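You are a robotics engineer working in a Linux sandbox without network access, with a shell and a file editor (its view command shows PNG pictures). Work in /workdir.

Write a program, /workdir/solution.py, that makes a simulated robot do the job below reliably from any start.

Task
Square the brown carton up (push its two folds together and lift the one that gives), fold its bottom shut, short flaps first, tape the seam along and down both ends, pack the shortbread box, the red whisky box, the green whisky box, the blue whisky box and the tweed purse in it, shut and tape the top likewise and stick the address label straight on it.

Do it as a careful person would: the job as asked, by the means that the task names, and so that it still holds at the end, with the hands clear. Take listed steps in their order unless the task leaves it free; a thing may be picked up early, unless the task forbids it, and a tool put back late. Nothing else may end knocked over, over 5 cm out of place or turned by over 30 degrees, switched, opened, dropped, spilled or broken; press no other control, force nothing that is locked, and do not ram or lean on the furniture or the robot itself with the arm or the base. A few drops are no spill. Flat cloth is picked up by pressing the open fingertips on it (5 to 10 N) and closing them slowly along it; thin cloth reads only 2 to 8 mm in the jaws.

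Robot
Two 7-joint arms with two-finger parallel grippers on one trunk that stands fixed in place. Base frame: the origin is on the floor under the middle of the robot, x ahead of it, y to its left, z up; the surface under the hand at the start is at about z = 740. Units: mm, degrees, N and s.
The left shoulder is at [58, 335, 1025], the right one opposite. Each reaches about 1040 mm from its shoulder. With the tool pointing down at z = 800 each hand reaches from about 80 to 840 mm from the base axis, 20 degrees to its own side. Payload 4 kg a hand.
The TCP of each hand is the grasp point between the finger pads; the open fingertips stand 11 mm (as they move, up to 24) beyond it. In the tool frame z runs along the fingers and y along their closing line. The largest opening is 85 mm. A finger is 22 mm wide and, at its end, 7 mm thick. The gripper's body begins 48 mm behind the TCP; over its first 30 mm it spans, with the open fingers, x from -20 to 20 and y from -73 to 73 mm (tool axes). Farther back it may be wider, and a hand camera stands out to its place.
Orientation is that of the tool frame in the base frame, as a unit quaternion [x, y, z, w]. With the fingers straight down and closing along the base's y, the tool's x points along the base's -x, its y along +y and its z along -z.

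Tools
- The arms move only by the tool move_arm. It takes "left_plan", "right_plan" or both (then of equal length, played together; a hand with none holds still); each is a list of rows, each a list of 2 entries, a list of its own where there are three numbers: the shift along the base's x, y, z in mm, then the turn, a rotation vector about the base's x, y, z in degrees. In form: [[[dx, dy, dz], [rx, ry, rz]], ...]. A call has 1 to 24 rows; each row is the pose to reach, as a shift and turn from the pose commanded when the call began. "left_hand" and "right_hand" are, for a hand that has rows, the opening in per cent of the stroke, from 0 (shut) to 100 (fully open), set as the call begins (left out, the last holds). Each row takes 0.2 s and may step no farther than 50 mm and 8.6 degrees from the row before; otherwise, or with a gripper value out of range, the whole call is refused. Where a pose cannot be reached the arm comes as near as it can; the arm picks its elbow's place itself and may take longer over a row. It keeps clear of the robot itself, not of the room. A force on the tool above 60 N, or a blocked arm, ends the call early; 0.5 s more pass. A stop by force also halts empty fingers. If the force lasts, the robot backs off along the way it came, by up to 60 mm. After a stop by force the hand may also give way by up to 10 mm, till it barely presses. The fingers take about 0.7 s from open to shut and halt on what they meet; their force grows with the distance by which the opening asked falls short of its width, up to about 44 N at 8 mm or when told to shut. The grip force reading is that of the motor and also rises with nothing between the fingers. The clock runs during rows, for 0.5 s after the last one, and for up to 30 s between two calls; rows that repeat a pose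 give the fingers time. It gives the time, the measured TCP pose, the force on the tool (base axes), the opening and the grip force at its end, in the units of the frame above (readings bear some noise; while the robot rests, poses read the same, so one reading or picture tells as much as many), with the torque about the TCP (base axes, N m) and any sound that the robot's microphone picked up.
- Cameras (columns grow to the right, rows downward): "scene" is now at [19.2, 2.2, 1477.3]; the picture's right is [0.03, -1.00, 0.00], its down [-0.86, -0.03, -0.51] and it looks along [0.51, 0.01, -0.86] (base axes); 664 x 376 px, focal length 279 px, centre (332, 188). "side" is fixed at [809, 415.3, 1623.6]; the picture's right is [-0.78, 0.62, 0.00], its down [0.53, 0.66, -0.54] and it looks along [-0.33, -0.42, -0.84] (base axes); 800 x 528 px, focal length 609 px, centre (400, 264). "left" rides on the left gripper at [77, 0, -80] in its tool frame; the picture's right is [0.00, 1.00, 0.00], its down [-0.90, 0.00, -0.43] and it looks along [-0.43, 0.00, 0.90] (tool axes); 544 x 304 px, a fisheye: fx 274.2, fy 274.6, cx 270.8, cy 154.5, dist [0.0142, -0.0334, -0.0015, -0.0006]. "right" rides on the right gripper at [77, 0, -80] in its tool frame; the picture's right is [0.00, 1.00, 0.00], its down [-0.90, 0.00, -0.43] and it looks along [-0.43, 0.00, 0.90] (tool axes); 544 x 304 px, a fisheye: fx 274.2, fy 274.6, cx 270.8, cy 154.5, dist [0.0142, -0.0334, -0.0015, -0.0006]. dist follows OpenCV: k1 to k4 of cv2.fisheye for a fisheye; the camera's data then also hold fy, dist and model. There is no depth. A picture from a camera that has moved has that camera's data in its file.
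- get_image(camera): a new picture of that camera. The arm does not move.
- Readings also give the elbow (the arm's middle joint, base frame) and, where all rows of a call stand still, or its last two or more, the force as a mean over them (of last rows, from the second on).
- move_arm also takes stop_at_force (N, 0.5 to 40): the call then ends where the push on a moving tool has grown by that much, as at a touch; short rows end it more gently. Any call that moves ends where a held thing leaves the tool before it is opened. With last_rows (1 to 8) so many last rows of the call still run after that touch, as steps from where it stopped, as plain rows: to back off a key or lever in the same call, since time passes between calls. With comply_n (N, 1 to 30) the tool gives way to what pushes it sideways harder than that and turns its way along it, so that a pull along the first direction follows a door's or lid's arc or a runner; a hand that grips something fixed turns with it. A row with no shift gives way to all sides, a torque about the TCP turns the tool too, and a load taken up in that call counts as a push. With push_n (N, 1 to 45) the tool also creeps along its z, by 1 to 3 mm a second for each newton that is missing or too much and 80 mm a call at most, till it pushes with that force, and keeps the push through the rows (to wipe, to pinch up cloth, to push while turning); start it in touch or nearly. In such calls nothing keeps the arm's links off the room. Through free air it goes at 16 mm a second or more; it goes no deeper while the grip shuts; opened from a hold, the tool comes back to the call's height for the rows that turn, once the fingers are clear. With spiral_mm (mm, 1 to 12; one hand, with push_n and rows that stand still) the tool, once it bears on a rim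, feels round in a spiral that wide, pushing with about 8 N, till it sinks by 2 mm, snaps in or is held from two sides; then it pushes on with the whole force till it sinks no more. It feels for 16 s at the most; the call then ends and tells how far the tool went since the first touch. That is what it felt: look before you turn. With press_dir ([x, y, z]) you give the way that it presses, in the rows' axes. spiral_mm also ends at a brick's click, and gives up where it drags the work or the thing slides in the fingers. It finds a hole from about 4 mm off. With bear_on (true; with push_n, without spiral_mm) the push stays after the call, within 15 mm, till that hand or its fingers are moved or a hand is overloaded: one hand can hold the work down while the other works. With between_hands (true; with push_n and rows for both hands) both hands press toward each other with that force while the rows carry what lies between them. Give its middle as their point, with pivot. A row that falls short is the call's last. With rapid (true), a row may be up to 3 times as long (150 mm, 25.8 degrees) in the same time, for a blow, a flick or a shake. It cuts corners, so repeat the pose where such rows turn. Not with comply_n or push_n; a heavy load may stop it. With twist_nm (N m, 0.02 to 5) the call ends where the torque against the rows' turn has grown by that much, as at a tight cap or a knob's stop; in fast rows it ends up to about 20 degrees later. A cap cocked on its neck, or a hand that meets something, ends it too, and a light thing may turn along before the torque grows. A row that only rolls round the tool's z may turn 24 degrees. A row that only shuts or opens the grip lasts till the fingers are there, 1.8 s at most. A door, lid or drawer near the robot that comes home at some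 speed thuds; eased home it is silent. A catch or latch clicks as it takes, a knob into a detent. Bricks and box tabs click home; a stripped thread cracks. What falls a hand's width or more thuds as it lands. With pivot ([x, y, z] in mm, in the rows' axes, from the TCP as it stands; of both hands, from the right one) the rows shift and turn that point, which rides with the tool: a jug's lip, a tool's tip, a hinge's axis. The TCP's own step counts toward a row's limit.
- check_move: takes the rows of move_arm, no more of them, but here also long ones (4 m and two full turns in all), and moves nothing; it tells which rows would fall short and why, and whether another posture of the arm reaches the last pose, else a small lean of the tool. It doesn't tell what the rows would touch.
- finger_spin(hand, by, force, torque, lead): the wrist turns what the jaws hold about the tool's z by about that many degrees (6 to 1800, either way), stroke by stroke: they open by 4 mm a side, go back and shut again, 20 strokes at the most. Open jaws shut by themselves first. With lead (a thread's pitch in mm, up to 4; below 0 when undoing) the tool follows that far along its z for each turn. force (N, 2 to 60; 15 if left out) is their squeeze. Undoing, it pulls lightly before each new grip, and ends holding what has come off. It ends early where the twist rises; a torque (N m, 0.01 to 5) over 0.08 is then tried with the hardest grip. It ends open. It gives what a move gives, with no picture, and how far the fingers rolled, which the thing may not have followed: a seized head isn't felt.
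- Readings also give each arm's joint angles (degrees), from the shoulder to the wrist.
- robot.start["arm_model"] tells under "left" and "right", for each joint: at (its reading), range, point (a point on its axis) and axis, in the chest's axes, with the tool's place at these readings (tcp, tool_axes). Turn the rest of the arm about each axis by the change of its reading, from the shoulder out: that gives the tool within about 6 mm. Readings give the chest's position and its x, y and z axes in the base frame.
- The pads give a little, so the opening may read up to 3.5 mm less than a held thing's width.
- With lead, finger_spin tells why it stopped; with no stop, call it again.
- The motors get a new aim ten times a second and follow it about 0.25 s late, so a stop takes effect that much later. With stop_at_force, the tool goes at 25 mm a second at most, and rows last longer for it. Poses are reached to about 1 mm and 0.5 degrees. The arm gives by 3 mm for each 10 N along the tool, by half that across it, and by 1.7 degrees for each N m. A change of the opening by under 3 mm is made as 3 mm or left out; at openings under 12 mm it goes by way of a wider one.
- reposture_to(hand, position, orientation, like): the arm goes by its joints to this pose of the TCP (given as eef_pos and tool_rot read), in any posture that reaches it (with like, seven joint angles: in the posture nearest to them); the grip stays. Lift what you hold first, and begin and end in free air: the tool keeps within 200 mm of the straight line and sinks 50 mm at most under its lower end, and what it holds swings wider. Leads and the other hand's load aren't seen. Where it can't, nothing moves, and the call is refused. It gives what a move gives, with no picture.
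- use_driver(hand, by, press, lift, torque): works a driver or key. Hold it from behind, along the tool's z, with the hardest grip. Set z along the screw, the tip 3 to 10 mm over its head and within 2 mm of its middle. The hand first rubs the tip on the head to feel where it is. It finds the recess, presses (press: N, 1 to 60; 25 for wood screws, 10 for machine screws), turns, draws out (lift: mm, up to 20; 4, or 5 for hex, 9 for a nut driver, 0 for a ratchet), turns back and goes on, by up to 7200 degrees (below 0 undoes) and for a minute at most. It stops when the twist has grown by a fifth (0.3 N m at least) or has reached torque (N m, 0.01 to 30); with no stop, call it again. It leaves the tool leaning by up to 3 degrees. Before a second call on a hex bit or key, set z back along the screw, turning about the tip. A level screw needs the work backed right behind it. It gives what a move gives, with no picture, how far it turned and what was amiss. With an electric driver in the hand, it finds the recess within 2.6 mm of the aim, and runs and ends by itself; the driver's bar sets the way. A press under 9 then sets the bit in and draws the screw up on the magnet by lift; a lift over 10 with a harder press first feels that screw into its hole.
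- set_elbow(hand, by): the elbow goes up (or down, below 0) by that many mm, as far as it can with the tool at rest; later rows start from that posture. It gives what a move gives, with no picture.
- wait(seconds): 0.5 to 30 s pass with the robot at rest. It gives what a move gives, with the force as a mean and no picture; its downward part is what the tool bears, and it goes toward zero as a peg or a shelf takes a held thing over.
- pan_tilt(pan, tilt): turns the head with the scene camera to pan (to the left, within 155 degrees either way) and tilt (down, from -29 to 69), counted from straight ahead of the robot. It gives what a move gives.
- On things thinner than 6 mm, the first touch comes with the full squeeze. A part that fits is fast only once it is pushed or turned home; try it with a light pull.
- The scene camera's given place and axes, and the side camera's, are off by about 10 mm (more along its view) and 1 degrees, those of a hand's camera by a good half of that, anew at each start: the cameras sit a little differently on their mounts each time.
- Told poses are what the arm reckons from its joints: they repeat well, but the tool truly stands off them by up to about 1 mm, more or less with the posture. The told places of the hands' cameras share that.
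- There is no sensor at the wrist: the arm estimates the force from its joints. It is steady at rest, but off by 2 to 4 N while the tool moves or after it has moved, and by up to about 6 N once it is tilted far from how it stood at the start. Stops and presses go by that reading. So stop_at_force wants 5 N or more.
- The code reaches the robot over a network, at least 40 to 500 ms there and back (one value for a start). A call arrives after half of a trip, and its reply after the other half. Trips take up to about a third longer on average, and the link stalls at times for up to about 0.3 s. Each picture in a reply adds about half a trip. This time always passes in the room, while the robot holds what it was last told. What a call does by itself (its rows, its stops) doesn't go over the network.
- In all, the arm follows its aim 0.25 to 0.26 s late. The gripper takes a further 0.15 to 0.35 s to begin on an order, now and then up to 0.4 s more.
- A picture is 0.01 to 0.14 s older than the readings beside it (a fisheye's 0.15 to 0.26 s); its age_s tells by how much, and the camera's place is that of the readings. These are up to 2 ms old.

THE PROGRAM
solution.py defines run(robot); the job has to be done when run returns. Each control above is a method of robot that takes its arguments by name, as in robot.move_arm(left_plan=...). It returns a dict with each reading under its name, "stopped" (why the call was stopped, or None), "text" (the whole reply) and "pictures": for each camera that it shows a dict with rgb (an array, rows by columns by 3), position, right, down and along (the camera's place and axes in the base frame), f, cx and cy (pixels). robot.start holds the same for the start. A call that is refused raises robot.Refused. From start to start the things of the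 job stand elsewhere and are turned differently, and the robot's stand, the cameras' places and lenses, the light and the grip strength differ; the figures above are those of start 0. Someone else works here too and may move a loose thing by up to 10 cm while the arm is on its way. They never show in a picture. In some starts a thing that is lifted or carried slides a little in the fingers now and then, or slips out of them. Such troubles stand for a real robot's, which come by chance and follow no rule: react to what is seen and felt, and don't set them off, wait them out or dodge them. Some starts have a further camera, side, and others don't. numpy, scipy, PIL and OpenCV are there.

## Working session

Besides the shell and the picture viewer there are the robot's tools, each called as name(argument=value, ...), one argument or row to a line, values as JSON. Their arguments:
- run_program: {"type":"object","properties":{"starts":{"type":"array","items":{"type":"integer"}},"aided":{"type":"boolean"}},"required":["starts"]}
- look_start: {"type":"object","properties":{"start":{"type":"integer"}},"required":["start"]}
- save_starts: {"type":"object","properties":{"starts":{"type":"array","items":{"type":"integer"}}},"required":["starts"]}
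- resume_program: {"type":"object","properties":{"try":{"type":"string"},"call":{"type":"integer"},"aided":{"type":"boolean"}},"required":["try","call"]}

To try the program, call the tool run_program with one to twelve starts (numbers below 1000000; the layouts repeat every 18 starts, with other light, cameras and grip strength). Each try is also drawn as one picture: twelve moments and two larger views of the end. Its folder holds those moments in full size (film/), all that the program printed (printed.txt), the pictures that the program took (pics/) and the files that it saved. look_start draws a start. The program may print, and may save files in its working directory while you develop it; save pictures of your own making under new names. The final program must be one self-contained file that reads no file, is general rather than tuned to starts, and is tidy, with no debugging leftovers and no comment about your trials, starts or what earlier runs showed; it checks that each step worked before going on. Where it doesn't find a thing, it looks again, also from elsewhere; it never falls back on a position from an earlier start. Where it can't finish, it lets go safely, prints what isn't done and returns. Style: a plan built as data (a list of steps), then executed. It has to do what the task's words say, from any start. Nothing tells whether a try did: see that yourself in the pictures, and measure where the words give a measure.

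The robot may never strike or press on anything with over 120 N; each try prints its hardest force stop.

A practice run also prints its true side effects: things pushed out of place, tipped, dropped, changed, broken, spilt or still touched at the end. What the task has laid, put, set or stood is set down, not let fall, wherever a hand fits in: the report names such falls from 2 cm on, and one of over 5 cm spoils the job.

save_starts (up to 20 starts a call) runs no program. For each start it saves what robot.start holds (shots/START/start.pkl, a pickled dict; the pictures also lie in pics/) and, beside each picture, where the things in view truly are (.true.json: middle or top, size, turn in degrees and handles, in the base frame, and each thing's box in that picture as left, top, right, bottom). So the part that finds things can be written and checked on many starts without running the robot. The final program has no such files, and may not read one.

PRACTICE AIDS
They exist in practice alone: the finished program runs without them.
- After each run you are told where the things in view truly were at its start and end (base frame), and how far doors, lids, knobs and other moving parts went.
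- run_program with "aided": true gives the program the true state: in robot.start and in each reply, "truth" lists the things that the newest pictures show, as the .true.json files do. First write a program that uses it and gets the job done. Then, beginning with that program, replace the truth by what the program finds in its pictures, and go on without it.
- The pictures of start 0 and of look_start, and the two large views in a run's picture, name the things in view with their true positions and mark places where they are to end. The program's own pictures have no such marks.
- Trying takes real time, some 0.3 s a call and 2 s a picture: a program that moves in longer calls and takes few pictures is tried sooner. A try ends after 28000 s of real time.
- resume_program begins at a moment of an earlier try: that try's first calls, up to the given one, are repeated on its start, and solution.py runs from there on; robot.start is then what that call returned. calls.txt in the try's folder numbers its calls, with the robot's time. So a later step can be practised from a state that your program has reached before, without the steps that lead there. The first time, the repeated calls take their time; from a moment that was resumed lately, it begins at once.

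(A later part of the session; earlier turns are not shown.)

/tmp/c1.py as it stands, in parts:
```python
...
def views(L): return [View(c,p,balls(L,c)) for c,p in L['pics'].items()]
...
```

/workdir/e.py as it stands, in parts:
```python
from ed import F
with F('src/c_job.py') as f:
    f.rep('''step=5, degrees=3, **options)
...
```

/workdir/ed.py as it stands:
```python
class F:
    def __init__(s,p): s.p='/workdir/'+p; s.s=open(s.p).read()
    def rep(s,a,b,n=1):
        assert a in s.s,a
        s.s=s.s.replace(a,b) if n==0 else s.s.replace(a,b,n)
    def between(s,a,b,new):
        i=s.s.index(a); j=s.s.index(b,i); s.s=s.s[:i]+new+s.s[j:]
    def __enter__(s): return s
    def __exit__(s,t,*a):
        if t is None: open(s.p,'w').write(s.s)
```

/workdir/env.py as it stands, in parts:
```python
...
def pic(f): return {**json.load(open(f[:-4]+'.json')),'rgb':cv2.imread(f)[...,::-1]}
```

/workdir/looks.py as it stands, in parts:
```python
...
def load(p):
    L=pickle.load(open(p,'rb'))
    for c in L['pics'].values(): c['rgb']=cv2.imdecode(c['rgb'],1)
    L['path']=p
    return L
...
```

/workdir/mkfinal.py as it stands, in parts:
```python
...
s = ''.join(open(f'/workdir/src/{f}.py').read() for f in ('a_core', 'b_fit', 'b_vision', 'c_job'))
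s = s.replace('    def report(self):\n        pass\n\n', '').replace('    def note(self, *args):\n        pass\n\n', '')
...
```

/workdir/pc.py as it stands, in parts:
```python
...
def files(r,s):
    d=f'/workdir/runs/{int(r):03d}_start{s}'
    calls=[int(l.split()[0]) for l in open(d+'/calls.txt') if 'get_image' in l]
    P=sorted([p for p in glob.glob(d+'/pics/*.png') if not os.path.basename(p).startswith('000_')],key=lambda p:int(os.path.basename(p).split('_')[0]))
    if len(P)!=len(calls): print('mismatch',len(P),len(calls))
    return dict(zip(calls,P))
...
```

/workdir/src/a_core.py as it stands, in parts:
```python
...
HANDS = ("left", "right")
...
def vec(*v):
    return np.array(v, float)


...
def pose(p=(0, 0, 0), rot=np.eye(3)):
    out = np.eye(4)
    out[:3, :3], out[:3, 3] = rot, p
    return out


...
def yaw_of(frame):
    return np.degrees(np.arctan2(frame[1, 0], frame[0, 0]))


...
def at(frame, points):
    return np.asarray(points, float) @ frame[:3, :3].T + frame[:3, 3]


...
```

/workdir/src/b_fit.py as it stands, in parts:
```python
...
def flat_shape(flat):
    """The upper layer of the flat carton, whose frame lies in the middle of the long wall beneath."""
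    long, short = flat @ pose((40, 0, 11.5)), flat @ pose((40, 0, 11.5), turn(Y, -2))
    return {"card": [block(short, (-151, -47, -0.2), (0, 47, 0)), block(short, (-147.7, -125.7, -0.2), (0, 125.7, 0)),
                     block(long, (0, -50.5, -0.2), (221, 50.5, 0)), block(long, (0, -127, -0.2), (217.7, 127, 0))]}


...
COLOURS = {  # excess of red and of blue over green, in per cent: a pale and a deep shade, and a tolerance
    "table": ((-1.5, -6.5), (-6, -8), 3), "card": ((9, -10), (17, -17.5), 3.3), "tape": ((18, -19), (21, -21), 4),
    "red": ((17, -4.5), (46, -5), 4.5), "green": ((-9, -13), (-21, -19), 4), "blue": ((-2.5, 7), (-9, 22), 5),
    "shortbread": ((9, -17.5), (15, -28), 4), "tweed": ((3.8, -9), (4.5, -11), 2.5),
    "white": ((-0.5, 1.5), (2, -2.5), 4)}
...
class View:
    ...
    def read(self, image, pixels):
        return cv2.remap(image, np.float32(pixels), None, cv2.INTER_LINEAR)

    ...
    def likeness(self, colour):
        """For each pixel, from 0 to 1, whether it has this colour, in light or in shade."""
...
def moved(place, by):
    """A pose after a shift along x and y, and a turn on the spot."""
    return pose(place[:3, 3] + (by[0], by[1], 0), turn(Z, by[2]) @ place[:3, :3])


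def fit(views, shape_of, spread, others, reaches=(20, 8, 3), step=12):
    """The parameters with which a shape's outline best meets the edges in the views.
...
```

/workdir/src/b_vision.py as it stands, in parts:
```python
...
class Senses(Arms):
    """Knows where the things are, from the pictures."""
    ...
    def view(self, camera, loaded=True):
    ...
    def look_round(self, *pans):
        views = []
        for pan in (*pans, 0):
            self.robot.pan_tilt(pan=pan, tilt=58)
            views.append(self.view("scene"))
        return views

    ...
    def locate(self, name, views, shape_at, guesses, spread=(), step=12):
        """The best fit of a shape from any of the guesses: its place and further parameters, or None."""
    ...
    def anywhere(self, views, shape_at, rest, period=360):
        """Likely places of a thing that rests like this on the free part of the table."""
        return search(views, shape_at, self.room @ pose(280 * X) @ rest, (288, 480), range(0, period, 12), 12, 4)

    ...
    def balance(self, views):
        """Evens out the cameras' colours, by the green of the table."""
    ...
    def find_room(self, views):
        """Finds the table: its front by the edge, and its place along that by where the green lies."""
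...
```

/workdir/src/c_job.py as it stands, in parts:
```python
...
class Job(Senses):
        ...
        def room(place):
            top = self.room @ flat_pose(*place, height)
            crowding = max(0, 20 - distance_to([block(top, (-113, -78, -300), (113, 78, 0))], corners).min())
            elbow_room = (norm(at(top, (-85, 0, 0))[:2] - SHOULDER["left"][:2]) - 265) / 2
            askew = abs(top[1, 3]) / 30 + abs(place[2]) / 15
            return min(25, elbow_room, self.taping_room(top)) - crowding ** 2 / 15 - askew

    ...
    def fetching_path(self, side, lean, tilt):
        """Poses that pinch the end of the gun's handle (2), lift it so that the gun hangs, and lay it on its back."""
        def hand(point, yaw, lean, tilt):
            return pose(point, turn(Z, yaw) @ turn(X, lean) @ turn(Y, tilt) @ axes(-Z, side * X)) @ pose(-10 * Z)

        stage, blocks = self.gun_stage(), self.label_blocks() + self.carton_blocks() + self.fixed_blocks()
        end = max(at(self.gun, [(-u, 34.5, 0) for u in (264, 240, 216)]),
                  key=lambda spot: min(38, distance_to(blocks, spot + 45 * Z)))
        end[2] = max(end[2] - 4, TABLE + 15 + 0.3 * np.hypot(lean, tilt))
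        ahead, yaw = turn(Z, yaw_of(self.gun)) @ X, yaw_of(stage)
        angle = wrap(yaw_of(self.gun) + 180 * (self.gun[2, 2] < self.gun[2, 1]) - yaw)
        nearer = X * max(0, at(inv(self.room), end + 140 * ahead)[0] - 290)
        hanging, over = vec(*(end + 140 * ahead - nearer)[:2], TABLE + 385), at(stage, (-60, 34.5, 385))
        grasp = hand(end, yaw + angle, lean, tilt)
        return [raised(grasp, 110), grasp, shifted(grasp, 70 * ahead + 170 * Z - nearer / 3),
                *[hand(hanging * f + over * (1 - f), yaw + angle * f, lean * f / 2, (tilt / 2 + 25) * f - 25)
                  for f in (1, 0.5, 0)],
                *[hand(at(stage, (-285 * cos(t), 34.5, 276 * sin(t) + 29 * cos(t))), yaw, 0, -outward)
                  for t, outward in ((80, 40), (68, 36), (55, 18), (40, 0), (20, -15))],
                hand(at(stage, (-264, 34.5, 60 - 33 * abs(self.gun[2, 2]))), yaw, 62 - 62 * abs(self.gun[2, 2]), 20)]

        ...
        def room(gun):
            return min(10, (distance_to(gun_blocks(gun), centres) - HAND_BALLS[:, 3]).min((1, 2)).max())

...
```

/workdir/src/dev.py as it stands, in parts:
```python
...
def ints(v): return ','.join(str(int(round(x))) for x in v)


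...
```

View /workdir/v/a.png

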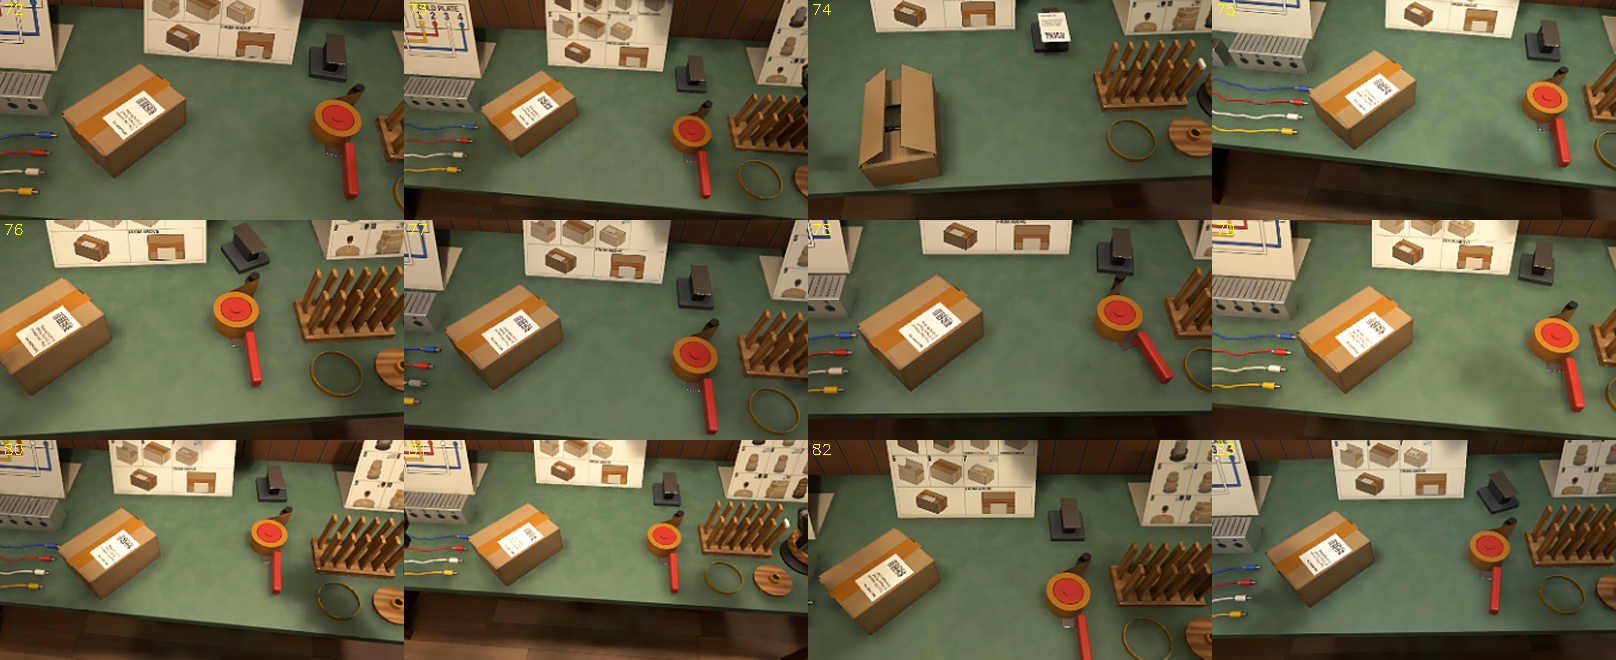

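View /workdir/runs/074_start74/film.png

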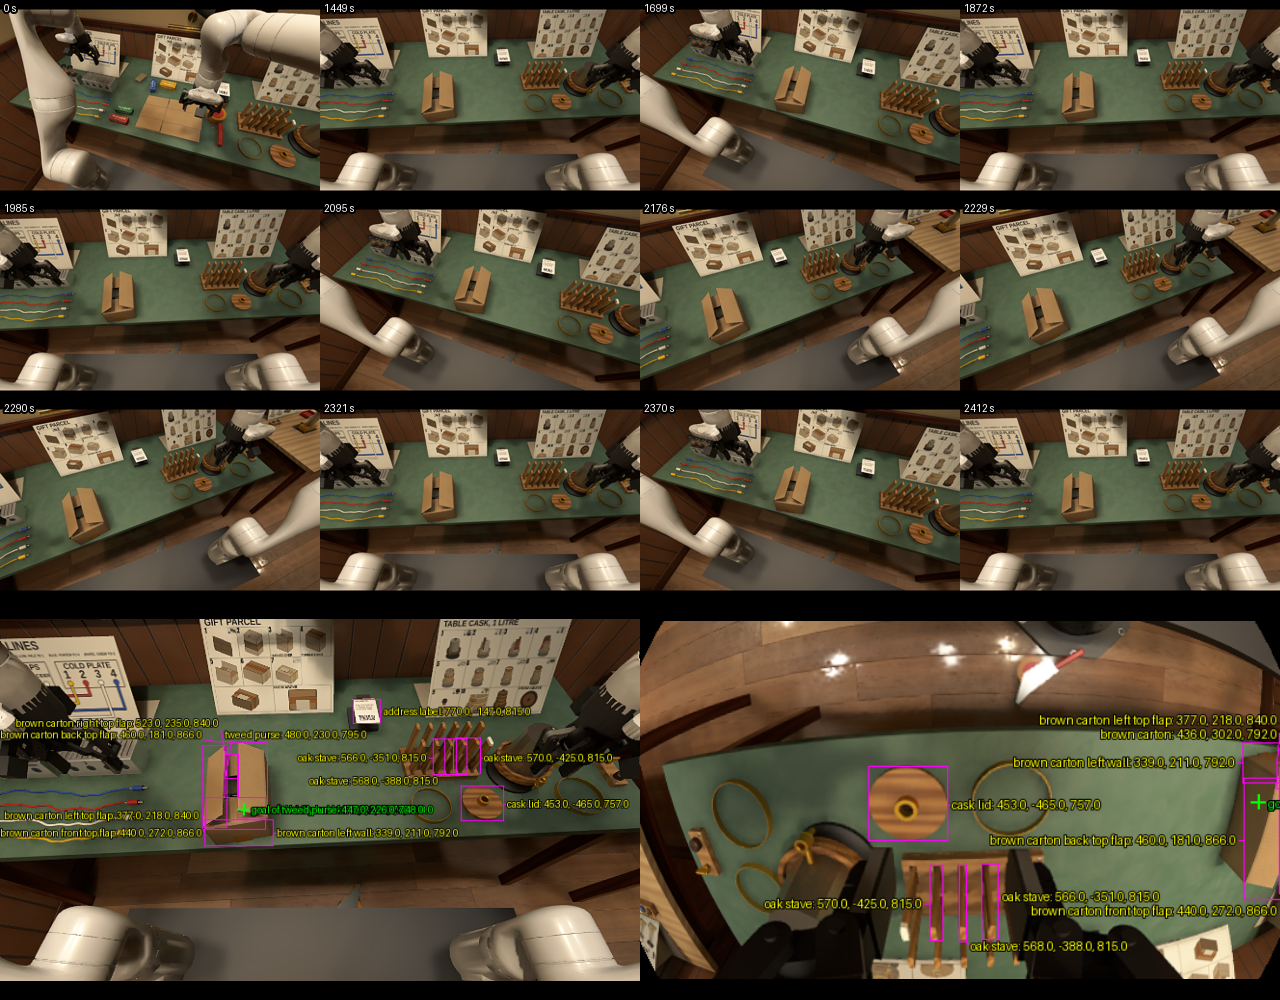

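```bash
cd /workdir && cat pc.py | head -20; awk '$1>=535 && $1<=590' runs/074_start74/calls.txt | awk '{printf "%s:%s:%s ", $1,$2,substr($4,1,4)}'
```

```text
# pc.py out cols scale [crop=..] RUN.START.CALL[,CALL..] : montage of the program's pictures by get_image call number
import sys,glob,cv2,numpy as np,os
def files(r,s):
    d=f'/workdir/runs/{int(r):03d}_start{s}'
    calls=[int(l.split()[0]) for l in open(d+'/calls.txt') if 'get_image' in l]
    P=sorted([p for p in glob.glob(d+'/pics/*.png') if not os.path.basename(p).startswith('000_')],key=lambda p:int(os.path.basename(p).split('_')[0]))
    if len(P)!=len(calls): print('mismatch',len(P),len(calls))
    return dict(zip(calls,P))
if __name__=='__main__':
    out,cols,scale=sys.argv[1],int(sys.argv[2]),float(sys.argv[3]); ims=[]; crop=None
    for a in sys.argv[4:]:
        if a.startswith('crop='): crop=list(map(int,a[5:].split(','))) if a[5:] else None; continue
        r,s,cs=a.split('.'); F=files(r,s)
        for c in cs.split(','):
            im=cv2.imread(F[int(c)])
            if crop: im=im[crop[1]:crop[3],crop[0]:crop[2]]
            im=cv2.resize(im,None,fx=scale,fy=scale,interpolation=cv2.INTER_CUBIC); cv2.putText(im,f'{s}.{c}',(3,14),0,.5,(0,255,255),1); ims.append(im)
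    h,w=max(i.shape[0] for i in ims),max(i.shape[1] for i in ims); M=np.zeros((h*-(-len(ims)//cols),w*cols,3),np.uint8)
    for k,i in enumerate(ims): M[k//cols*h:k//cols*h+i.shape[0],k%cols*w:k%cols*w+i.shape[1]]=i
    cv2.imwrite(out,M)
535:941.2:repo 536:942.6:repo 537:942.7:get_ 538:942.8:get_ 539:942.9:get_ 540:944.0:move 541:945.4:move 542:947.0:move 543:950.7:move 544:952.3:move 545:953.7:move 546:954.8:move 547:954.9:get_ 548:955.0:get_ 549:955.1:get_ 550:955.5:get_ 551:955.7:get_ 552:955.8:get_ 553:958.3:move 554:960.8:repo 555:964.8:repo 556:969.5:repo 557:969.6:get_ 558:969.7:get_ 559:969.9:get_ 560:971.9:move 561:973.9:move 562:979.2:move 563:981.2:move 564:981.3:get_ 565:981.5:get_ 566:981.6:get_ 567:984.7:repo 568:987.4:move 569:988.2:move 570:988.5:get_ 571:988.6:get_ 572:988.7:get_ 573:989.1:get_ 574:989.2:get_ 575:989.4:get_ 576:1012.2:repo 577:1014.2:move 578:1020.2:repo 579:1024.5:repo 580:1024.5:get_ 581:1024.7:get_ 582:1024.8:get_ 583:1027.4:move 584:1029.4:move 585:1034.9:move 586:1040.3:move 587:1041.3:move 588:1044.3:move 589:1049.7:move 590:1051.3:move 
```

```bash
cd /workdir && awk '$1>=590 && $1<=612' runs/074_start74/calls.txt | awk '{printf "%s:%s:%s ", $1,$2,substr($4,1,4)}'; python pc.py v/a.png 2 1 74.74.564,570,580,582 
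```

```text
590:1051.3:move 591:1054.5:move 592:1057.1:move 593:1061.6:repo 594:1066.4:repo 595:1069.5:repo 596:1069.5:get_ 597:1069.7:get_ 598:1069.8:get_ 599:1088.0:pan_ 600:1088.1:get_ 601:1089.4:pan_ 602:1089.5:get_ 603:1089.6:get_ 604:1089.8:get_ 605:1108.8:pan_ 606:1108.8:get_ 607:1110.2:pan_ 608:1110.3:get_ 609:1110.4:get_ 610:1110.5:get_ 611:1115.2:repo 612:1115.3:get_ 
```

View /workdir/v/a.png

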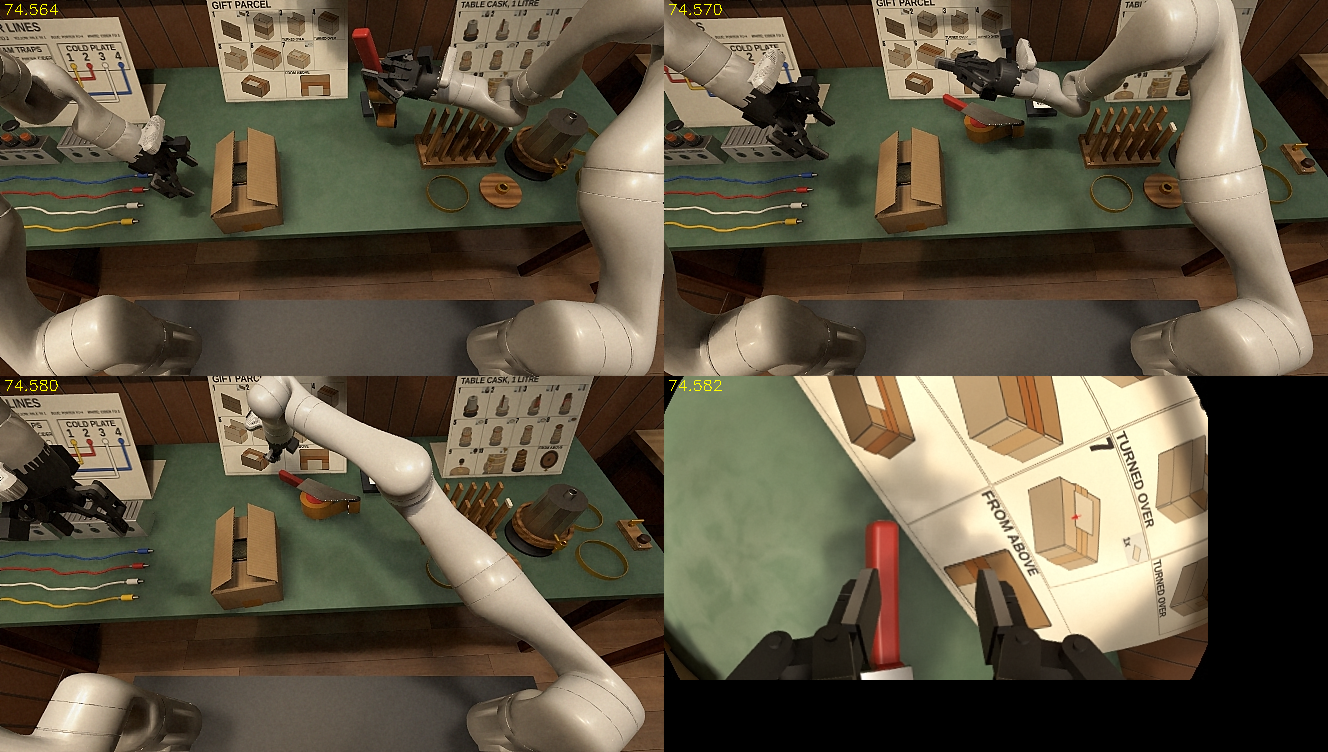

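```bash
cd /workdir && python - <<'E'
from ed import F
with F('src/c_job.py') as f:
    f.rep('''lean * f / 2, (tilt / 2 + 25) * f - 25)
                  for f in (1, 0.5, 0)],''','''lean * f / 2, -outward)
                  for f, outward in ((1, -tilt / 2), (0.5, -4), (0, 25))],''')
    f.rep("((80, 40), (68, 36),","((80, 44), (68, 38),")
    f.rep("TABLE + 385), at(stage, (-60, 34.5, 385))","TABLE + 345), at(stage, (-70, 34.5, 335))")
E
python mk.py > /dev/null; sed -n '/def balance/,/def check_square/p' src/b_vision.py; head -c 3000 runs/074_start75/calls.txt | awk '{printf "%s:%s ", $1,substr($4,1,3)}'
```

```text
    def balance(self, views):
        """Evens out the cameras' colours, by the green of the table."""
        points = vec(*product(range(390, 700, 12), range(-700, 700, 12), [TABLE]))
        for camera in CAMERAS:
            rgb = np.concatenate([v.sample(v.rgb, points) for v in views if v.name == camera])
            green = (rgb[:, 1] - rgb[:, 0]) / (rgb.sum(1) + 30)
            gain = TABLE_COLOUR / np.median(rgb[green > np.percentile(green, 70)], 0)
            self.gains[camera] *= gain
            for view in views:
                view.rgb *= np.float32(gain if view.name == camera else 1)

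    def first_sight(self, name, views, shape_at, height, period):
        for pan in (0, 20, -20):
            views = self.look_round(pan) + views if pan else views
            found = self.locate(name, views, shape_at, self.anywhere(views[:1], shape_at, pose(Z * height), period))
            if found:
                return found[0]
        raise Trouble(f"the {name} is not to be seen")

    def calibrate(self, views):
        """Finds how the cameras sit on their mounts, from views of the flat carton."""
        def shape_of(v):
            for camera, change in zip(CAMERAS, v[3:].reshape(3, 6)):
                self.mounts[camera][:] = pose(change[:3], Rotation.from_rotvec(np.radians(change[3:])).as_matrix())
            return flat_shape(moved(self.flat, v))

        spread = [30, 30, 5] + [8, 8, 14, 0.8, 0.8, 0.8] + [4, 4, 8, 0.4, 0.4, 0.4] * 2
        values, share, doubt = fit(views, shape_of, spread, [], (40, 20, 8, 3, 3))
        shape_of(values)
        self.flat = moved(self.flat, values)
        self.note("flat carton", self.flat, values, share, doubt)
        if share < 0.7:
            raise Moved("the cameras disagree about the flat carton")

    def find_room(self, views):
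        """Finds the table: its front by the edge, and its place along that by where the green lies."""
        def refined(room, *reaches):
            return moved(room, fit(views, lambda v: table_shape(moved(room, v)), (50, 15, 5), [], reaches, 30)[0])

        def green(room):
            strip = at(room, list(product(range(20, 251, 15), range(-1100, 1025, 10), [0])))
            return sum((v.sample(v.likeness("table"), strip) - 0.12).sum() for v in views)

        rough, = search(views, table_shape, flat_pose(300, 0, 0), (200, 0), range(-21, 22, 3), 20, 1)
        front = refined(rough, 150, 60, 25)
        self.room = refined(max((front @ pose(Y * aside) for aside in range(-400, 401, 10)), key=green), 25, 10)

    def views_of_flat(self):
        ways = ([320], [0]), ([200], [90]), ([280], (180, 165, -165), (0.4, 0.2))
        return [self.look_from(at(self.flat, X * SHORT / 2), [h], *way) for h in HANDS for way in ways]

    def survey(self):
        self.park(*HANDS)
        views = self.look_round(25, -25)[::-1] + [self.view(h) for h in HANDS]
        self.balance(views)
        self.find_room(views)
        flat = self.first_sight("flat carton", views[:1], flat_shape, 0, 360)

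        def slots(frame):
            across = (-115, -100, -85, -70, 70, 85, 100, 115)
            lines = [at(frame, [(s, t, 11) for t in across]) for s in range(28, 53, 3)]
            light = [views[0].read(views[0].rgb, views[0].project(line)[None]).mean() for line in lines]
            return min(light[2:-2]) / (light[0] + light[-1])

        self.flat = min(flat, flat @ pose(SHORT * X, turn(Z, 180)), key=slots)
        views += self.views_of_flat()
        self.park(*HANDS)
        self.calibrate(views)
        self.find_room(views)
        views = self.look_round(15, -15)[::-1] + [self.view(h) for h in HANDS]
        self.gun = self.first_sight("tape gun", views, gun_shape, 29, 360)
        self.gun_home = self.gun_spot = self.gun.copy()
        label = self.first_sight("label", views, label_shape, 75, 180)
        self.label = moved(label, (0, 0, 180 * (label[:3, 0] @ self.room[:3, 0] < 0)))
        for name, size in GOODS.items():
            self.things[name] = self.first_sight(name, views, lambda place: box_shape(name, place), size[2] / 2, 180)

    def check_square(self):
1:rep 2:rep 3:pan 4:get 5:pan 6:get 7:pan 8:get 9:get 10:get 11:pan 12:get 13:pan 14:get 15:pan 16:get 17:pan 18:get 19:mov 20:mov 21:pan 22:get 23:pan 24:get 25:pan 26:get 27:get 28:get 29:pan 30:get 31:pan 32:get 33:pan 34:get 35:pan 36:get 37:mov 38:mov 39:pan 40:get 41:pan 42:get 43:pan 44:get 45:get 46:get 47:pan 48:get 49:pan 50:get 51:pan 52:get 53:pan 54:get 55:mov 56:mov 57:pan 58:get 59:pan 60:get 61:pan 62:get 63:get 64:get 65:pan 66:get 67:pan 68:get 69:pan 70:get 71:pan 72:get 73:mov 74:mov 75:pan 76:get 77:pan 78:get 79:pan 80:get 81:get 82:get 83:pan 84:get 85:pan 86:get 87:rep 88:get 89:rep 90:get 91:rep 92:get 93:rep 94:rep 95:get 96:rep 97:get 98:rep 99:get 100:rep 101:rep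 102:rep 103:pan 104:get 105:pan 106:get 107:pan 108:get 109:get 110:get 111:get 112:get 113:get 114:mov 115:rep 116:rep 117:get 118:get 119:get 120:mov 121:mov 122:mov 123:mov 124:get 125:get 126:get 127:mov 128:rep 129:rep 130:rep 131:get 132:get 133:get 134:mov 135:mov 136:mov 137:mov 138:mov 139:mov 140:mov 141:mov 142:rep 143:mov 144:mov 145:mov 146:mov 
```

```bash
cd /workdir && python pc.py v/a.png 2 1 74.75.8,80 && cat > rp.py <<'E'
# rp.py: a robot that replays the pictures of a final-build run in order (for the first survey views)
exec(open('env.py').read()); import pc
class Replay:
    def __init__(s,run,start,first=1):
        s.F=[(c,f) for c,f in pc.files(run,start).items() if c>=first]; s.n=0; s.start=pickle.load(open(f'/workdir/shots/{start%18}/start.pkl','rb'))
        s.start={**s.start,'left_joint angles':[-87,34,-113,103,-149,-92,-30],'right_joint angles':[-85,36,-114,103,32,93,148]}
    def pan_tilt(s,**k): pass
    def get_image(s,camera):
        c,f=s.F.pop(0); assert camera in f,(camera,f); s.n=c; return {'pictures':{camera:pic(f)}}
def note(s,name,place,values,share,doubt): say(' ',name,ints(place[:2,3]),round(yaw_of(place)),round(100*share),np.round(doubt[:3],1))
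Job.note=Senses.note=note
E
cat > t4.py <<'E'
exec(open('rp.py').read())
for first in (1,75):
    j=Job(Replay(74,75,first)); views = j.look_round(25, -25)[::-1] + [j.view(h) for h in HANDS]
    j.balance(views); j.find_room(views); say(j.gains['scene'], ints(j.room[:2,3]), yaw_of(j.room))
    j.locate('flat',views[:1],flat_shape,j.anywhere(views[:1],flat_shape,pose(Z*0),360))
    cv2.imwrite(f'v/b{first}.png',np.hstack([views[0].likeness(c) for c in list(flat_shape(pose()))[:1]+['table']])*255)
say(COLOURS)
E
python t4.py; sed -n '/^def flat_shape/,/^def carton_shape/p' src/b_fit.py
```

```text
[0.9 0.9 0.9] 362,-78 -6.860441678670812
  flat 549,-205 84 46 [1.  1.1 0.5]
  flat 565,-61 -93 46 [1.9 1.7 0.7]
  flat 579,-211 96 24 [4.4 2.2 1.8]
  flat 530,-214 77 33 [4.1 1.9 1.2]
[0.9 0.9 0.9] 362,-78 -6.840936054287572
  flat 549,-204 84 48 [1.  1.1 0.5]
  flat 565,-61 -93 46 [1.8 1.7 0.6]
  flat 576,-210 95 25 [4.1 2.4 1.8]
  flat 531,-214 77 35 [3.7 1.8 1.1]
{'table': ((-1.5, -6.5), (-6, -8), 3), 'card': ((9, -10), (17, -17.5), 3.3), 'tape': ((18, -19), (21, -21), 4), 'red': ((17, -4.5), (46, -5), 4.5), 'green': ((-9, -13), (-21, -19), 4), 'blue': ((-2.5, 7), (-9, 22), 5), 'shortbread': ((9, -17.5), (15, -28), 4), 'tweed': ((3.8, -9), (4.5, -11), 2.5), 'white': ((-0.5, 1.5), (2, -2.5), 4)}
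def flat_shape(flat):
    """The upper layer of the flat carton, whose frame lies in the middle of the long wall beneath."""
    long, short = flat @ pose((40, 0, 11.5)), flat @ pose((40, 0, 11.5), turn(Y, -2))
    return {"card": [block(short, (-151, -47, -0.2), (0, 47, 0)), block(short, (-147.7, -125.7, -0.2), (0, 125.7, 0)),
                     block(long, (0, -50.5, -0.2), (221, 50.5, 0)), block(long, (0, -127, -0.2), (217.7, 127, 0))]}


def disc(frame, radius, half_height):
    half = vec(radius, radius * np.tan(np.radians(11.25)), half_height)
    return [block(frame @ pose(rot=turn(Z, 22.5 * k)), -half, half) for k in range(8)]


def gun_shape(gun):
    roll = gun @ pose((-104.2, 60, 0))
    return {"tape": disc(roll, 53.2, 24),
            None: [block(gun, (-60, -12, -29), (12, 40, 29)), block(gun, (-180, 8, -29), (-50, 75, -27))],
            "red": [block(gun, (-295, 23.5, -16), (-165, 45.5, 16)), *disc(roll @ pose(24 * Z), 38, 0.5)]}


def propped(gun, rise=0, pitch=0):
    """A gun that leans on something: its roll is higher, and its handle is raised round the roll."""
    hub = at(gun, (-104, 60, 0))
    return pose(hub + rise * Z, turn(unit(np.cross(Z, gun[:3, 0])), pitch)) @ pose(-hub) @ gun


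GUN_RESTS = [pose(29 * Z), pose(12 * Z, turn(Y, -7) @ turn(X, 90)),  # on its back, an edge, its face, the other edge
             pose(29 * Z, turn(X, 180)), pose(146 * Z, turn(Y, -21) @ turn(X, 270))]
GUN_LEANS = [propped(rest, rise, 20) for rest, rise in zip(GUN_RESTS, (36, 32, 36, 0))]


def label_shape(label, droop=0):
    """The label's x runs along it. Held at its near end, it droops by this angle at the far one."""
    hinge, strips = label @ pose(-57 * X), []
    for length, part in ((24, 0), (24, 0.6), (24, 0.28), (42, 0.12)):
        hinge = hinge @ pose(rot=turn(Y, droop * part))
        strips.append(block(hinge, (0, -38, -0.2), (length, 38, 0.2)))
        hinge = hinge @ pose(length * X)
    return {"white": strips}


def table_shape(room):
    return {"table": [block(room, (7, -1105, -1), (705, 1025, 0))]}


def box_shape(name, place):
    half = vec(*GOODS[name]) / 2 - vec(4, 2.5, 5) * ("purse" in name)  # the purse's edges are round
    return {name.split()[0]: [block(place, -half, half)]}


def blocks_of(shape):
    return [b for blocks in shape.values() for b in blocks]


def edge_points(half, step):
    """Points along the edges of a block, in its own frame, and the edges' directions."""
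    points, ways = [], []
    for k in np.flatnonzero(half > 3):
        n = int(np.ceil(2 * half[k] / step))
        for corner in product(*[(0,) if i == k else (-h, h) for i, h in enumerate(half)]):
            points.append(corner + np.outer((2 * np.arange(n) + 1) / n - 1, half * np.eye(3)[k]))
            ways.append(np.tile(np.eye(3)[k], (n, 1)))
    return np.concatenate(points), np.concatenate(ways)


def rims(blocks):
    """Points along the edges of these blocks."""
    return np.concatenate([at(inv(into), edge_points(half, 15)[0]) for into, half in blocks])


def meetings(blocks, eye, points):
    """For each block and point, the part of the way from eye to point at which the ray enters the block."""
    parts = np.full((len(blocks) + 1, len(points)), np.inf)
    for part, (into, half) in zip(parts, blocks):
        start, way = at(into, eye), (points - eye) @ into[:3, :3].T + 1e-9
        near = ((-np.sign(way) * half - start) / way).max(1)
        met = (near > 0) & (near < ((np.sign(way) * half - start) / way).min(1))
        part[met] = near[met]
    return parts


# ---------------------------------------------------------------- pictures

TABLE_COLOUR = vec(93, 110, 87)  # each camera's pictures are balanced to show the table like this
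COLOURS = {  # excess of red and of blue over green, in per cent: a pale and a deep shade, and a tolerance
    "table": ((-1.5, -6.5), (-6, -8), 3), "card": ((9, -10), (17, -17.5), 3.3), "tape": ((18, -19), (21, -21), 4),
    "red": ((17, -4.5), (46, -5), 4.5), "green": ((-9, -13), (-21, -19), 4), "blue": ((-2.5, 7), (-9, 22), 5),
    "shortbread": ((9, -17.5), (15, -28), 4), "tweed": ((3.8, -9), (4.5, -11), 2.5),
    "white": ((-0.5, 1.5), (2, -2.5), 4)}
AROUND = unit(vec(*[d for d in product((-1, 0, 1), repeat=3) if any(d)]))


class View:
    """A picture and its camera. The balls cover the robot, whose pixels are left out."""

    def __init__(self, name, picture, balls, mount, gain):
        self.name, self.mount, self.maps = name, mount, {}
        self.told = pose(picture["position"], axes(vec(*picture["along"]), vec(*picture["right"])))
        self.focal, self.centre = vec(picture["f"], picture.get("fy", picture["f"])), vec(picture["cx"], picture["cy"])
        self.fisheye = picture.get("dist")
        self.rgb = cv2.GaussianBlur(np.float32(picture["rgb"] * gain), (0, 0), 0.6)
        self.free = np.zeros(self.rgb.shape[:2], np.float32)
        self.free[3:-3, 3:-3] = 1
        for ball in balls[at(inv(self.told), balls[:, :3])[:, 2] > 0]:
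            cv2.fillConvexPoly(self.free, cv2.convexHull(np.int32(self.project(ball[:3] + AROUND * ball[3]))), 0)

    @property
    def eye(self):
        return (self.told @ self.mount)[:3, 3]

    def project(self, points):
        p = at(inv(self.told @ self.mount), points)
        aside = np.hypot(p[..., 0], p[..., 1]) + 1e-9
        if self.fisheye is None:
            scale = 1 / np.maximum(p[..., 2], aside / 20)
        else:
            angle = np.arctan2(aside, p[..., 2])
            scale = angle / aside * np.where(angle < 1.08, np.polyval([*self.fisheye[::-1], 1], angle ** 2), 1.2)
        return p[..., :2] * scale[..., None] * self.focal + self.centre - 0.5

    def read(self, image, pixels):
        return cv2.remap(image, np.float32(pixels), None, cv2.INTER_LINEAR)

    def sample(self, image, points, blocks=()):
        """What an image of this view holds at those of the points that neither the robot nor a block hides."""
        pixels = self.project(points)[None]
        in_sight = meetings(blocks, self.eye, points).min(0) > 1
        return self.read(image, pixels)[(self.read(self.free, pixels) > 0.5) & in_sight]

    def hues(self):
        return 100 * (self.rgb[..., ::2] - self.rgb[..., 1:2]) / (self.rgb @ np.ones((3, 1), np.float32) + 40)

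    def likeness(self, colour):
        """For each pixel, from 0 to 1, whether it has this colour, in light or in shade."""
        if colour not in self.maps:
            pale, deep, tolerance = (np.float32(v) for v in COLOURS[colour])
            light, hue = self.rgb @ np.ones(3, np.float32), self.hues() - pale
            hue -= np.clip(hue @ (deep - pale) / norm(deep - pale) ** 2, 0, 1)[..., None] * (deep - pale)
            bright = np.clip((light - 380) / 100 if colour == "white" else light / 40, 0, 1)
            self.maps[colour] = bright / (1 + ((hue[..., 0] ** 2 + hue[..., 1] ** 2) / tolerance ** 2) ** 2)
        return self.maps[colour]

    def outline(self, shape, others, step):
        """Points where a colour of the shape ends in this view: their block, place in it, and outward direction."""
        blocks = blocks_of(shape)
        colours = np.array([str(c) for c, part in shape.items() for _ in part] + ["None"] * (len(others) + 1))
        found = []
        for k, (into, half) in enumerate(blocks):
            local, ways = edge_points(half, step)
            facing = np.sign(local) * at(into, self.eye) > half
            on_rim = ((facing & (ways == 0)).sum(1) == 1) & (colours[k] != "None")
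            outward = unit(np.cross(local - at(into, self.eye), ways))
            outward *= np.sign((outward * local).sum(1))[:, None]
            found.append(np.c_[np.full(len(local), k), local, at(inv(into), local), outward @ into[:3, :3]][on_rim])
        found = np.concatenate(found)
        index, points, outward = found[:, 0].astype(int), found[:, 4:7], found[:, 7:]
        pixel = norm(points - self.eye)[:, None] / self.focal[0]
        keep = self.read(self.free, self.project(points)[None])[0] > 0.5
        for aside in (-1.5, 0.1, 1, 2.5, 5):
            parts = meetings(blocks + others, self.eye, (points + outward * pixel * aside)[keep])
            same = (colours[parts.argmin(0)] == colours[index[keep]]) & np.isfinite(parts.min(0))
            keep[keep] = same if aside < 0 else ~same & ((parts.min(0) > 1) | (aside > 2))
        return index[keep], found[keep, 1:4], points[keep], outward[keep], colours[index[keep]]

    def edges(self, points, outward, colours, reach):
        """The pixels, within reach (mm) of these points, where their colours end; the normals; how clear each is."""
        pixels = self.project(points)
        normals = unit(self.project(points + 0.2 * outward) - pixels)
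        span = np.clip(reach * self.focal[0] / norm(points - self.eye), 2.5, 45)
        steps = np.arange(-np.ceil(span.max()) - 5, np.ceil(span.max()) + 5.1, 0.5)
        lines = pixels[:, None] + normals[:, None] * steps[:, None]
        beside = [lines + k * normals[:, None, ::-1] * (1, -1) for k in (-1.2, 0, 1.2)]
        tones = np.mean([self.read(self.rgb, b) for b in beside], 0)
        like = np.zeros(lines.shape[:2])
        for colour in set(colours):
            these = colours == colour
            like[these] = np.mean([self.read(self.likeness(colour), b[these]) for b in beside], 0)
        like = ndimage.uniform_filter1d(like, 5, 1)
        change = np.roll(tones, -2, 1) - np.roll(tones, 2, 1)
        change = norm(change - 0.7 * change.mean(2, keepdims=True))
        faint = 2 + 0.06 * tones.mean(2)
        clear = np.maximum(0, np.roll(like, 5, 1) - 0.8 * np.roll(like, -5, 1)) * change / (change + faint)
        peak = (change >= np.roll(change, 1, 1)) & (change > np.roll(change, -1, 1))
        merit = clear * peak * np.maximum(0, 1 - (steps / span[:, None]) ** 4)
        rows, best = np.arange(len(points)), merit.argmax(1).clip(1, len(steps) - 2)
        before, top, after = (change[rows, best + k] for k in (-1, 0, 1))
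        finer = np.clip(0.25 * (after - before) / (2 * top - before - after + 1e-9), -0.3, 0.3)
        return lines[rows, best] + normals * finer[:, None], normals, merit[rows, best]


def moved(place, by):
    """A pose after a shift along x and y, and a turn on the spot."""
    return pose(place[:3, 3] + (by[0], by[1], 0), turn(Z, by[2]) @ place[:3, :3])


def fit(views, shape_of, spread, others, reaches=(20, 8, 3), step=12):
    """The parameters with which a shape's outline best meets the edges in the views.

    Also gives the share of the outline that was met, and how uncertain each parameter stays."""
    def misses(values):
        frames = inv(np.array([into for into, _ in blocks_of(shape_of(values))]))
        out = []
        for view, index, local, pixels, normals, blur, _ in marks:
            points = np.einsum("nij,nj->ni", frames[index, :3, :3], local) + frames[index, :3, 3]
            out.append(((view.project(points) - pixels) * normals).sum(1) / blur)
        return np.concatenate(out)

    values, spread = np.zeros(len(spread)), vec(*spread)
    for reach in reaches:
        shape, marks = shape_of(values), []
        for view in views:
            index, local, points, outward, colours = view.outline(shape, others, step)
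            if len(index):
                pixels, normals, clear = view.edges(points, outward, colours, reach)
                blur = 0.5 + 0.6 * view.focal[0] / norm(points - view.eye)
                marks.append((view, index, local, pixels, normals, blur, clear))
        if not marks:
            return values, 0, spread
        clear, miss = np.concatenate([m[-1] for m in marks]), misses(values)
        slopes = np.array([(misses(values + nudge) - miss) / 0.01 for nudge in 0.01 * np.eye(len(values))]).T
        change = 0 * values
        for tolerance in np.geomspace(reach, max(1, reach / 6), 8):
            weights = clear * (clear > 0.08) / (1 + ((miss + slopes @ change) / tolerance) ** 2) ** 2 / 3
            normal = slopes.T * weights @ slopes + np.diag(spread ** -2)
            change = -np.linalg.solve(normal, slopes.T * weights @ miss + values / spread ** 2)
        values = values + change
    met = (clear > 0.08) & (np.abs(misses(values)) < 2.5)
    return values, met.sum() / (len(met) + 5), np.sqrt(np.diag(inv(normal)))


def search(views, shape_at, centre, span, turns, step=10, count=3):
    """The places round a centre at which the views best show a shape's colours, and not around it."""
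    shape, marks = shape_at(pose(rot=centre[:3, :3])), {}
    for colour in filter(None, shape):
        inner = np.concatenate([at(inv(into), edge_points(half, 20)[0] * np.maximum(0, 1 - 6 / half))
                                for into, half in shape[colour]])
        inner = inner[np.unique(inner // 16, axis=0, return_index=True)[1]]
        covers = [b for other in shape if other != colour for b in shape[other]]
        inner = inner[meetings(covers, 1e4 * Z, inner).min(0) >= meetings(shape[colour], 1e4 * Z, inner).min(0)]
        ring = np.concatenate([inner + 30 * way for way in (X, -X, Y, -Y)])
        ring = ring[distance_to(blocks_of(shape), ring) > 12]
        mix = np.random.default_rng(0).permutation
        marks[colour] = np.r_[np.resize(mix(inner), (80, 3)), np.resize(mix(ring), (40, 3))]
    spots = centre[:3, 3] + vec(*product(*[np.arange(-s, s + 1, step) for s in span], [0]))
    scores = np.zeros((len(turns), len(spots)))
    for view, colour in product(views, marks):
        votes = (view.likeness(colour) - 0.5) * view.free
        for row, angle in zip(scores, turns):
            pixels = view.project(spots[:, None] + marks[colour] @ turn(Z, angle).T)
            row += view.read(votes, pixels) @ np.repeat((1, -0.7), (80, 40))
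    places = []
    for _ in range(count):
        i, j = np.unravel_index(scores.argmax(), scores.shape)
        places.append(pose(spots[j], turn(Z, turns[i]) @ centre[:3, :3]))
        scores[np.ix_(np.abs(vec(*turns) - turns[i]) < 25, norm(spots - spots[j]) < 35)] = -np.inf
    return places[ WARN:0@1.741] global loadsave.cpp:1063 imwrite_ Unsupported depth image for selected encoder is fallbacked to CV_8U.
```

View /workdir/v/a.png

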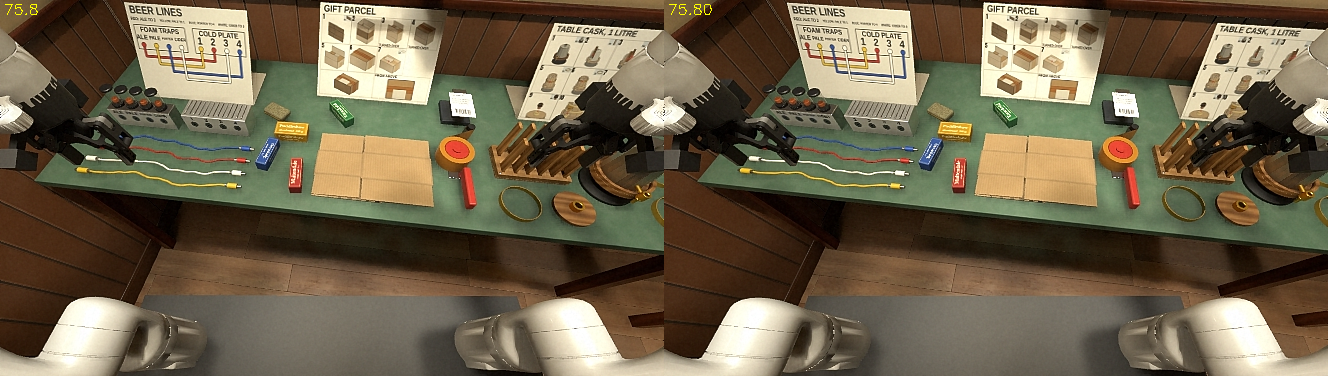

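```bash
cd /workdir && cat > t4.py <<'E'
exec(open('rp.py').read())
for r,s in [(74,k) for k in range(72,84)]+[(71,k) for k in range(54,66)]:
    j=Job(Replay(r,s)); views = j.look_round(25, -25)[::-1] + [j.view(h) for h in HANDS]
    j.balance(views); j.find_room(views); G=j.anywhere(views[:1],flat_shape,pose(Z*0),360)[:2]
    a=[fit(views[:1],lambda v: flat_shape(moved(g,v)),(20,20,10),[])[1] for g in G]
    b=[fit(views[:1],lambda v: flat_shape(moved(g,v)@pose(v[3]*Z)),(20,20,10,25),[]) for g in G]
    say(s,ints(100*vec(*a)),ints([100*x[1] for x in b]),ints([x[0][3] for x in b]),end=' | ')
E
python t4.py
```

```text
72 96,96 96,96 -4,0 | 73 75,68 96,96 16,16 | 74 61,56 94,96 13,16 | 75 46,46 95,95 28,27 | 76 82,65 94,83 13,27 | 77 91,95 95,96 -9,-10 | 78 82,95 93,95 8,8 | 79 94,95 95,95 -5,-5 | 80 45,41 46,46 19,26 | 81 96,96 96,96 0,1 | 82 96,96 96,96 -9,-6 | 83 82,86 87,96 8,12 | 54 96,96 96,96 -4,0 | 55 88,96 96,96 8,10 | 56 70,80 94,96 -14,-15 | 57 61,60 96,96 24,24 | 58 83,95 84,96 -2,-12 | 59 63,73 96,96 -19,-20 | 60 90,96 96,96 8,6 | 61 94,93 94,94 -7,-7 | 62 95,95 95,95 -7,-13 | 63 66,61 96,96 15,18 | 64 96,95 96,95 -2,-1 | 65 87,86 95,96 -13,-9 | 
```

```bash
cd /workdir && cat > t4.py <<'E'
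exec(open('rp.py').read())
j=Job(Replay(74,80)); views = j.look_round(25, -25)[::-1] + [j.view(h) for h in HANDS]
j.balance(views); j.find_room(views); G=j.anywhere(views[:1],flat_shape,pose(Z*0),360)
say([(ints(g[:2,3]),round(yaw_of(g))) for g in G])
j.locate('f',views[:1],lambda p,r=0: flat_shape(p@pose(r*Z)),G,(25,))
E
python t4.py;  head -c 400 runs/074_start80/calls.txt | awk '{printf "%s:%s ", $1,substr($4,1,3)}'
```

```text
[('353,84', -18), ('497,24', 162), ('509,60', -114), ('461,-96', 78)]
  f 356,87 -20 46 [6.8 3.2 1. ]
  f 497,33 161 46 [6.9 2.1 0.9]
  f 511,63 -110 91 [2.3 0.9 0.5]
  f 460,-78 70 84 [2.1 1.1 0.5]
1:rep 2:rep 3:rep 4:pan 5:get 6:pan 7:get 8:pan 9:get 10:get 11:get 12:rep 13:rep 14:get 15:rep 16:get 17:rep 18:rep 19:rep 20: 
```

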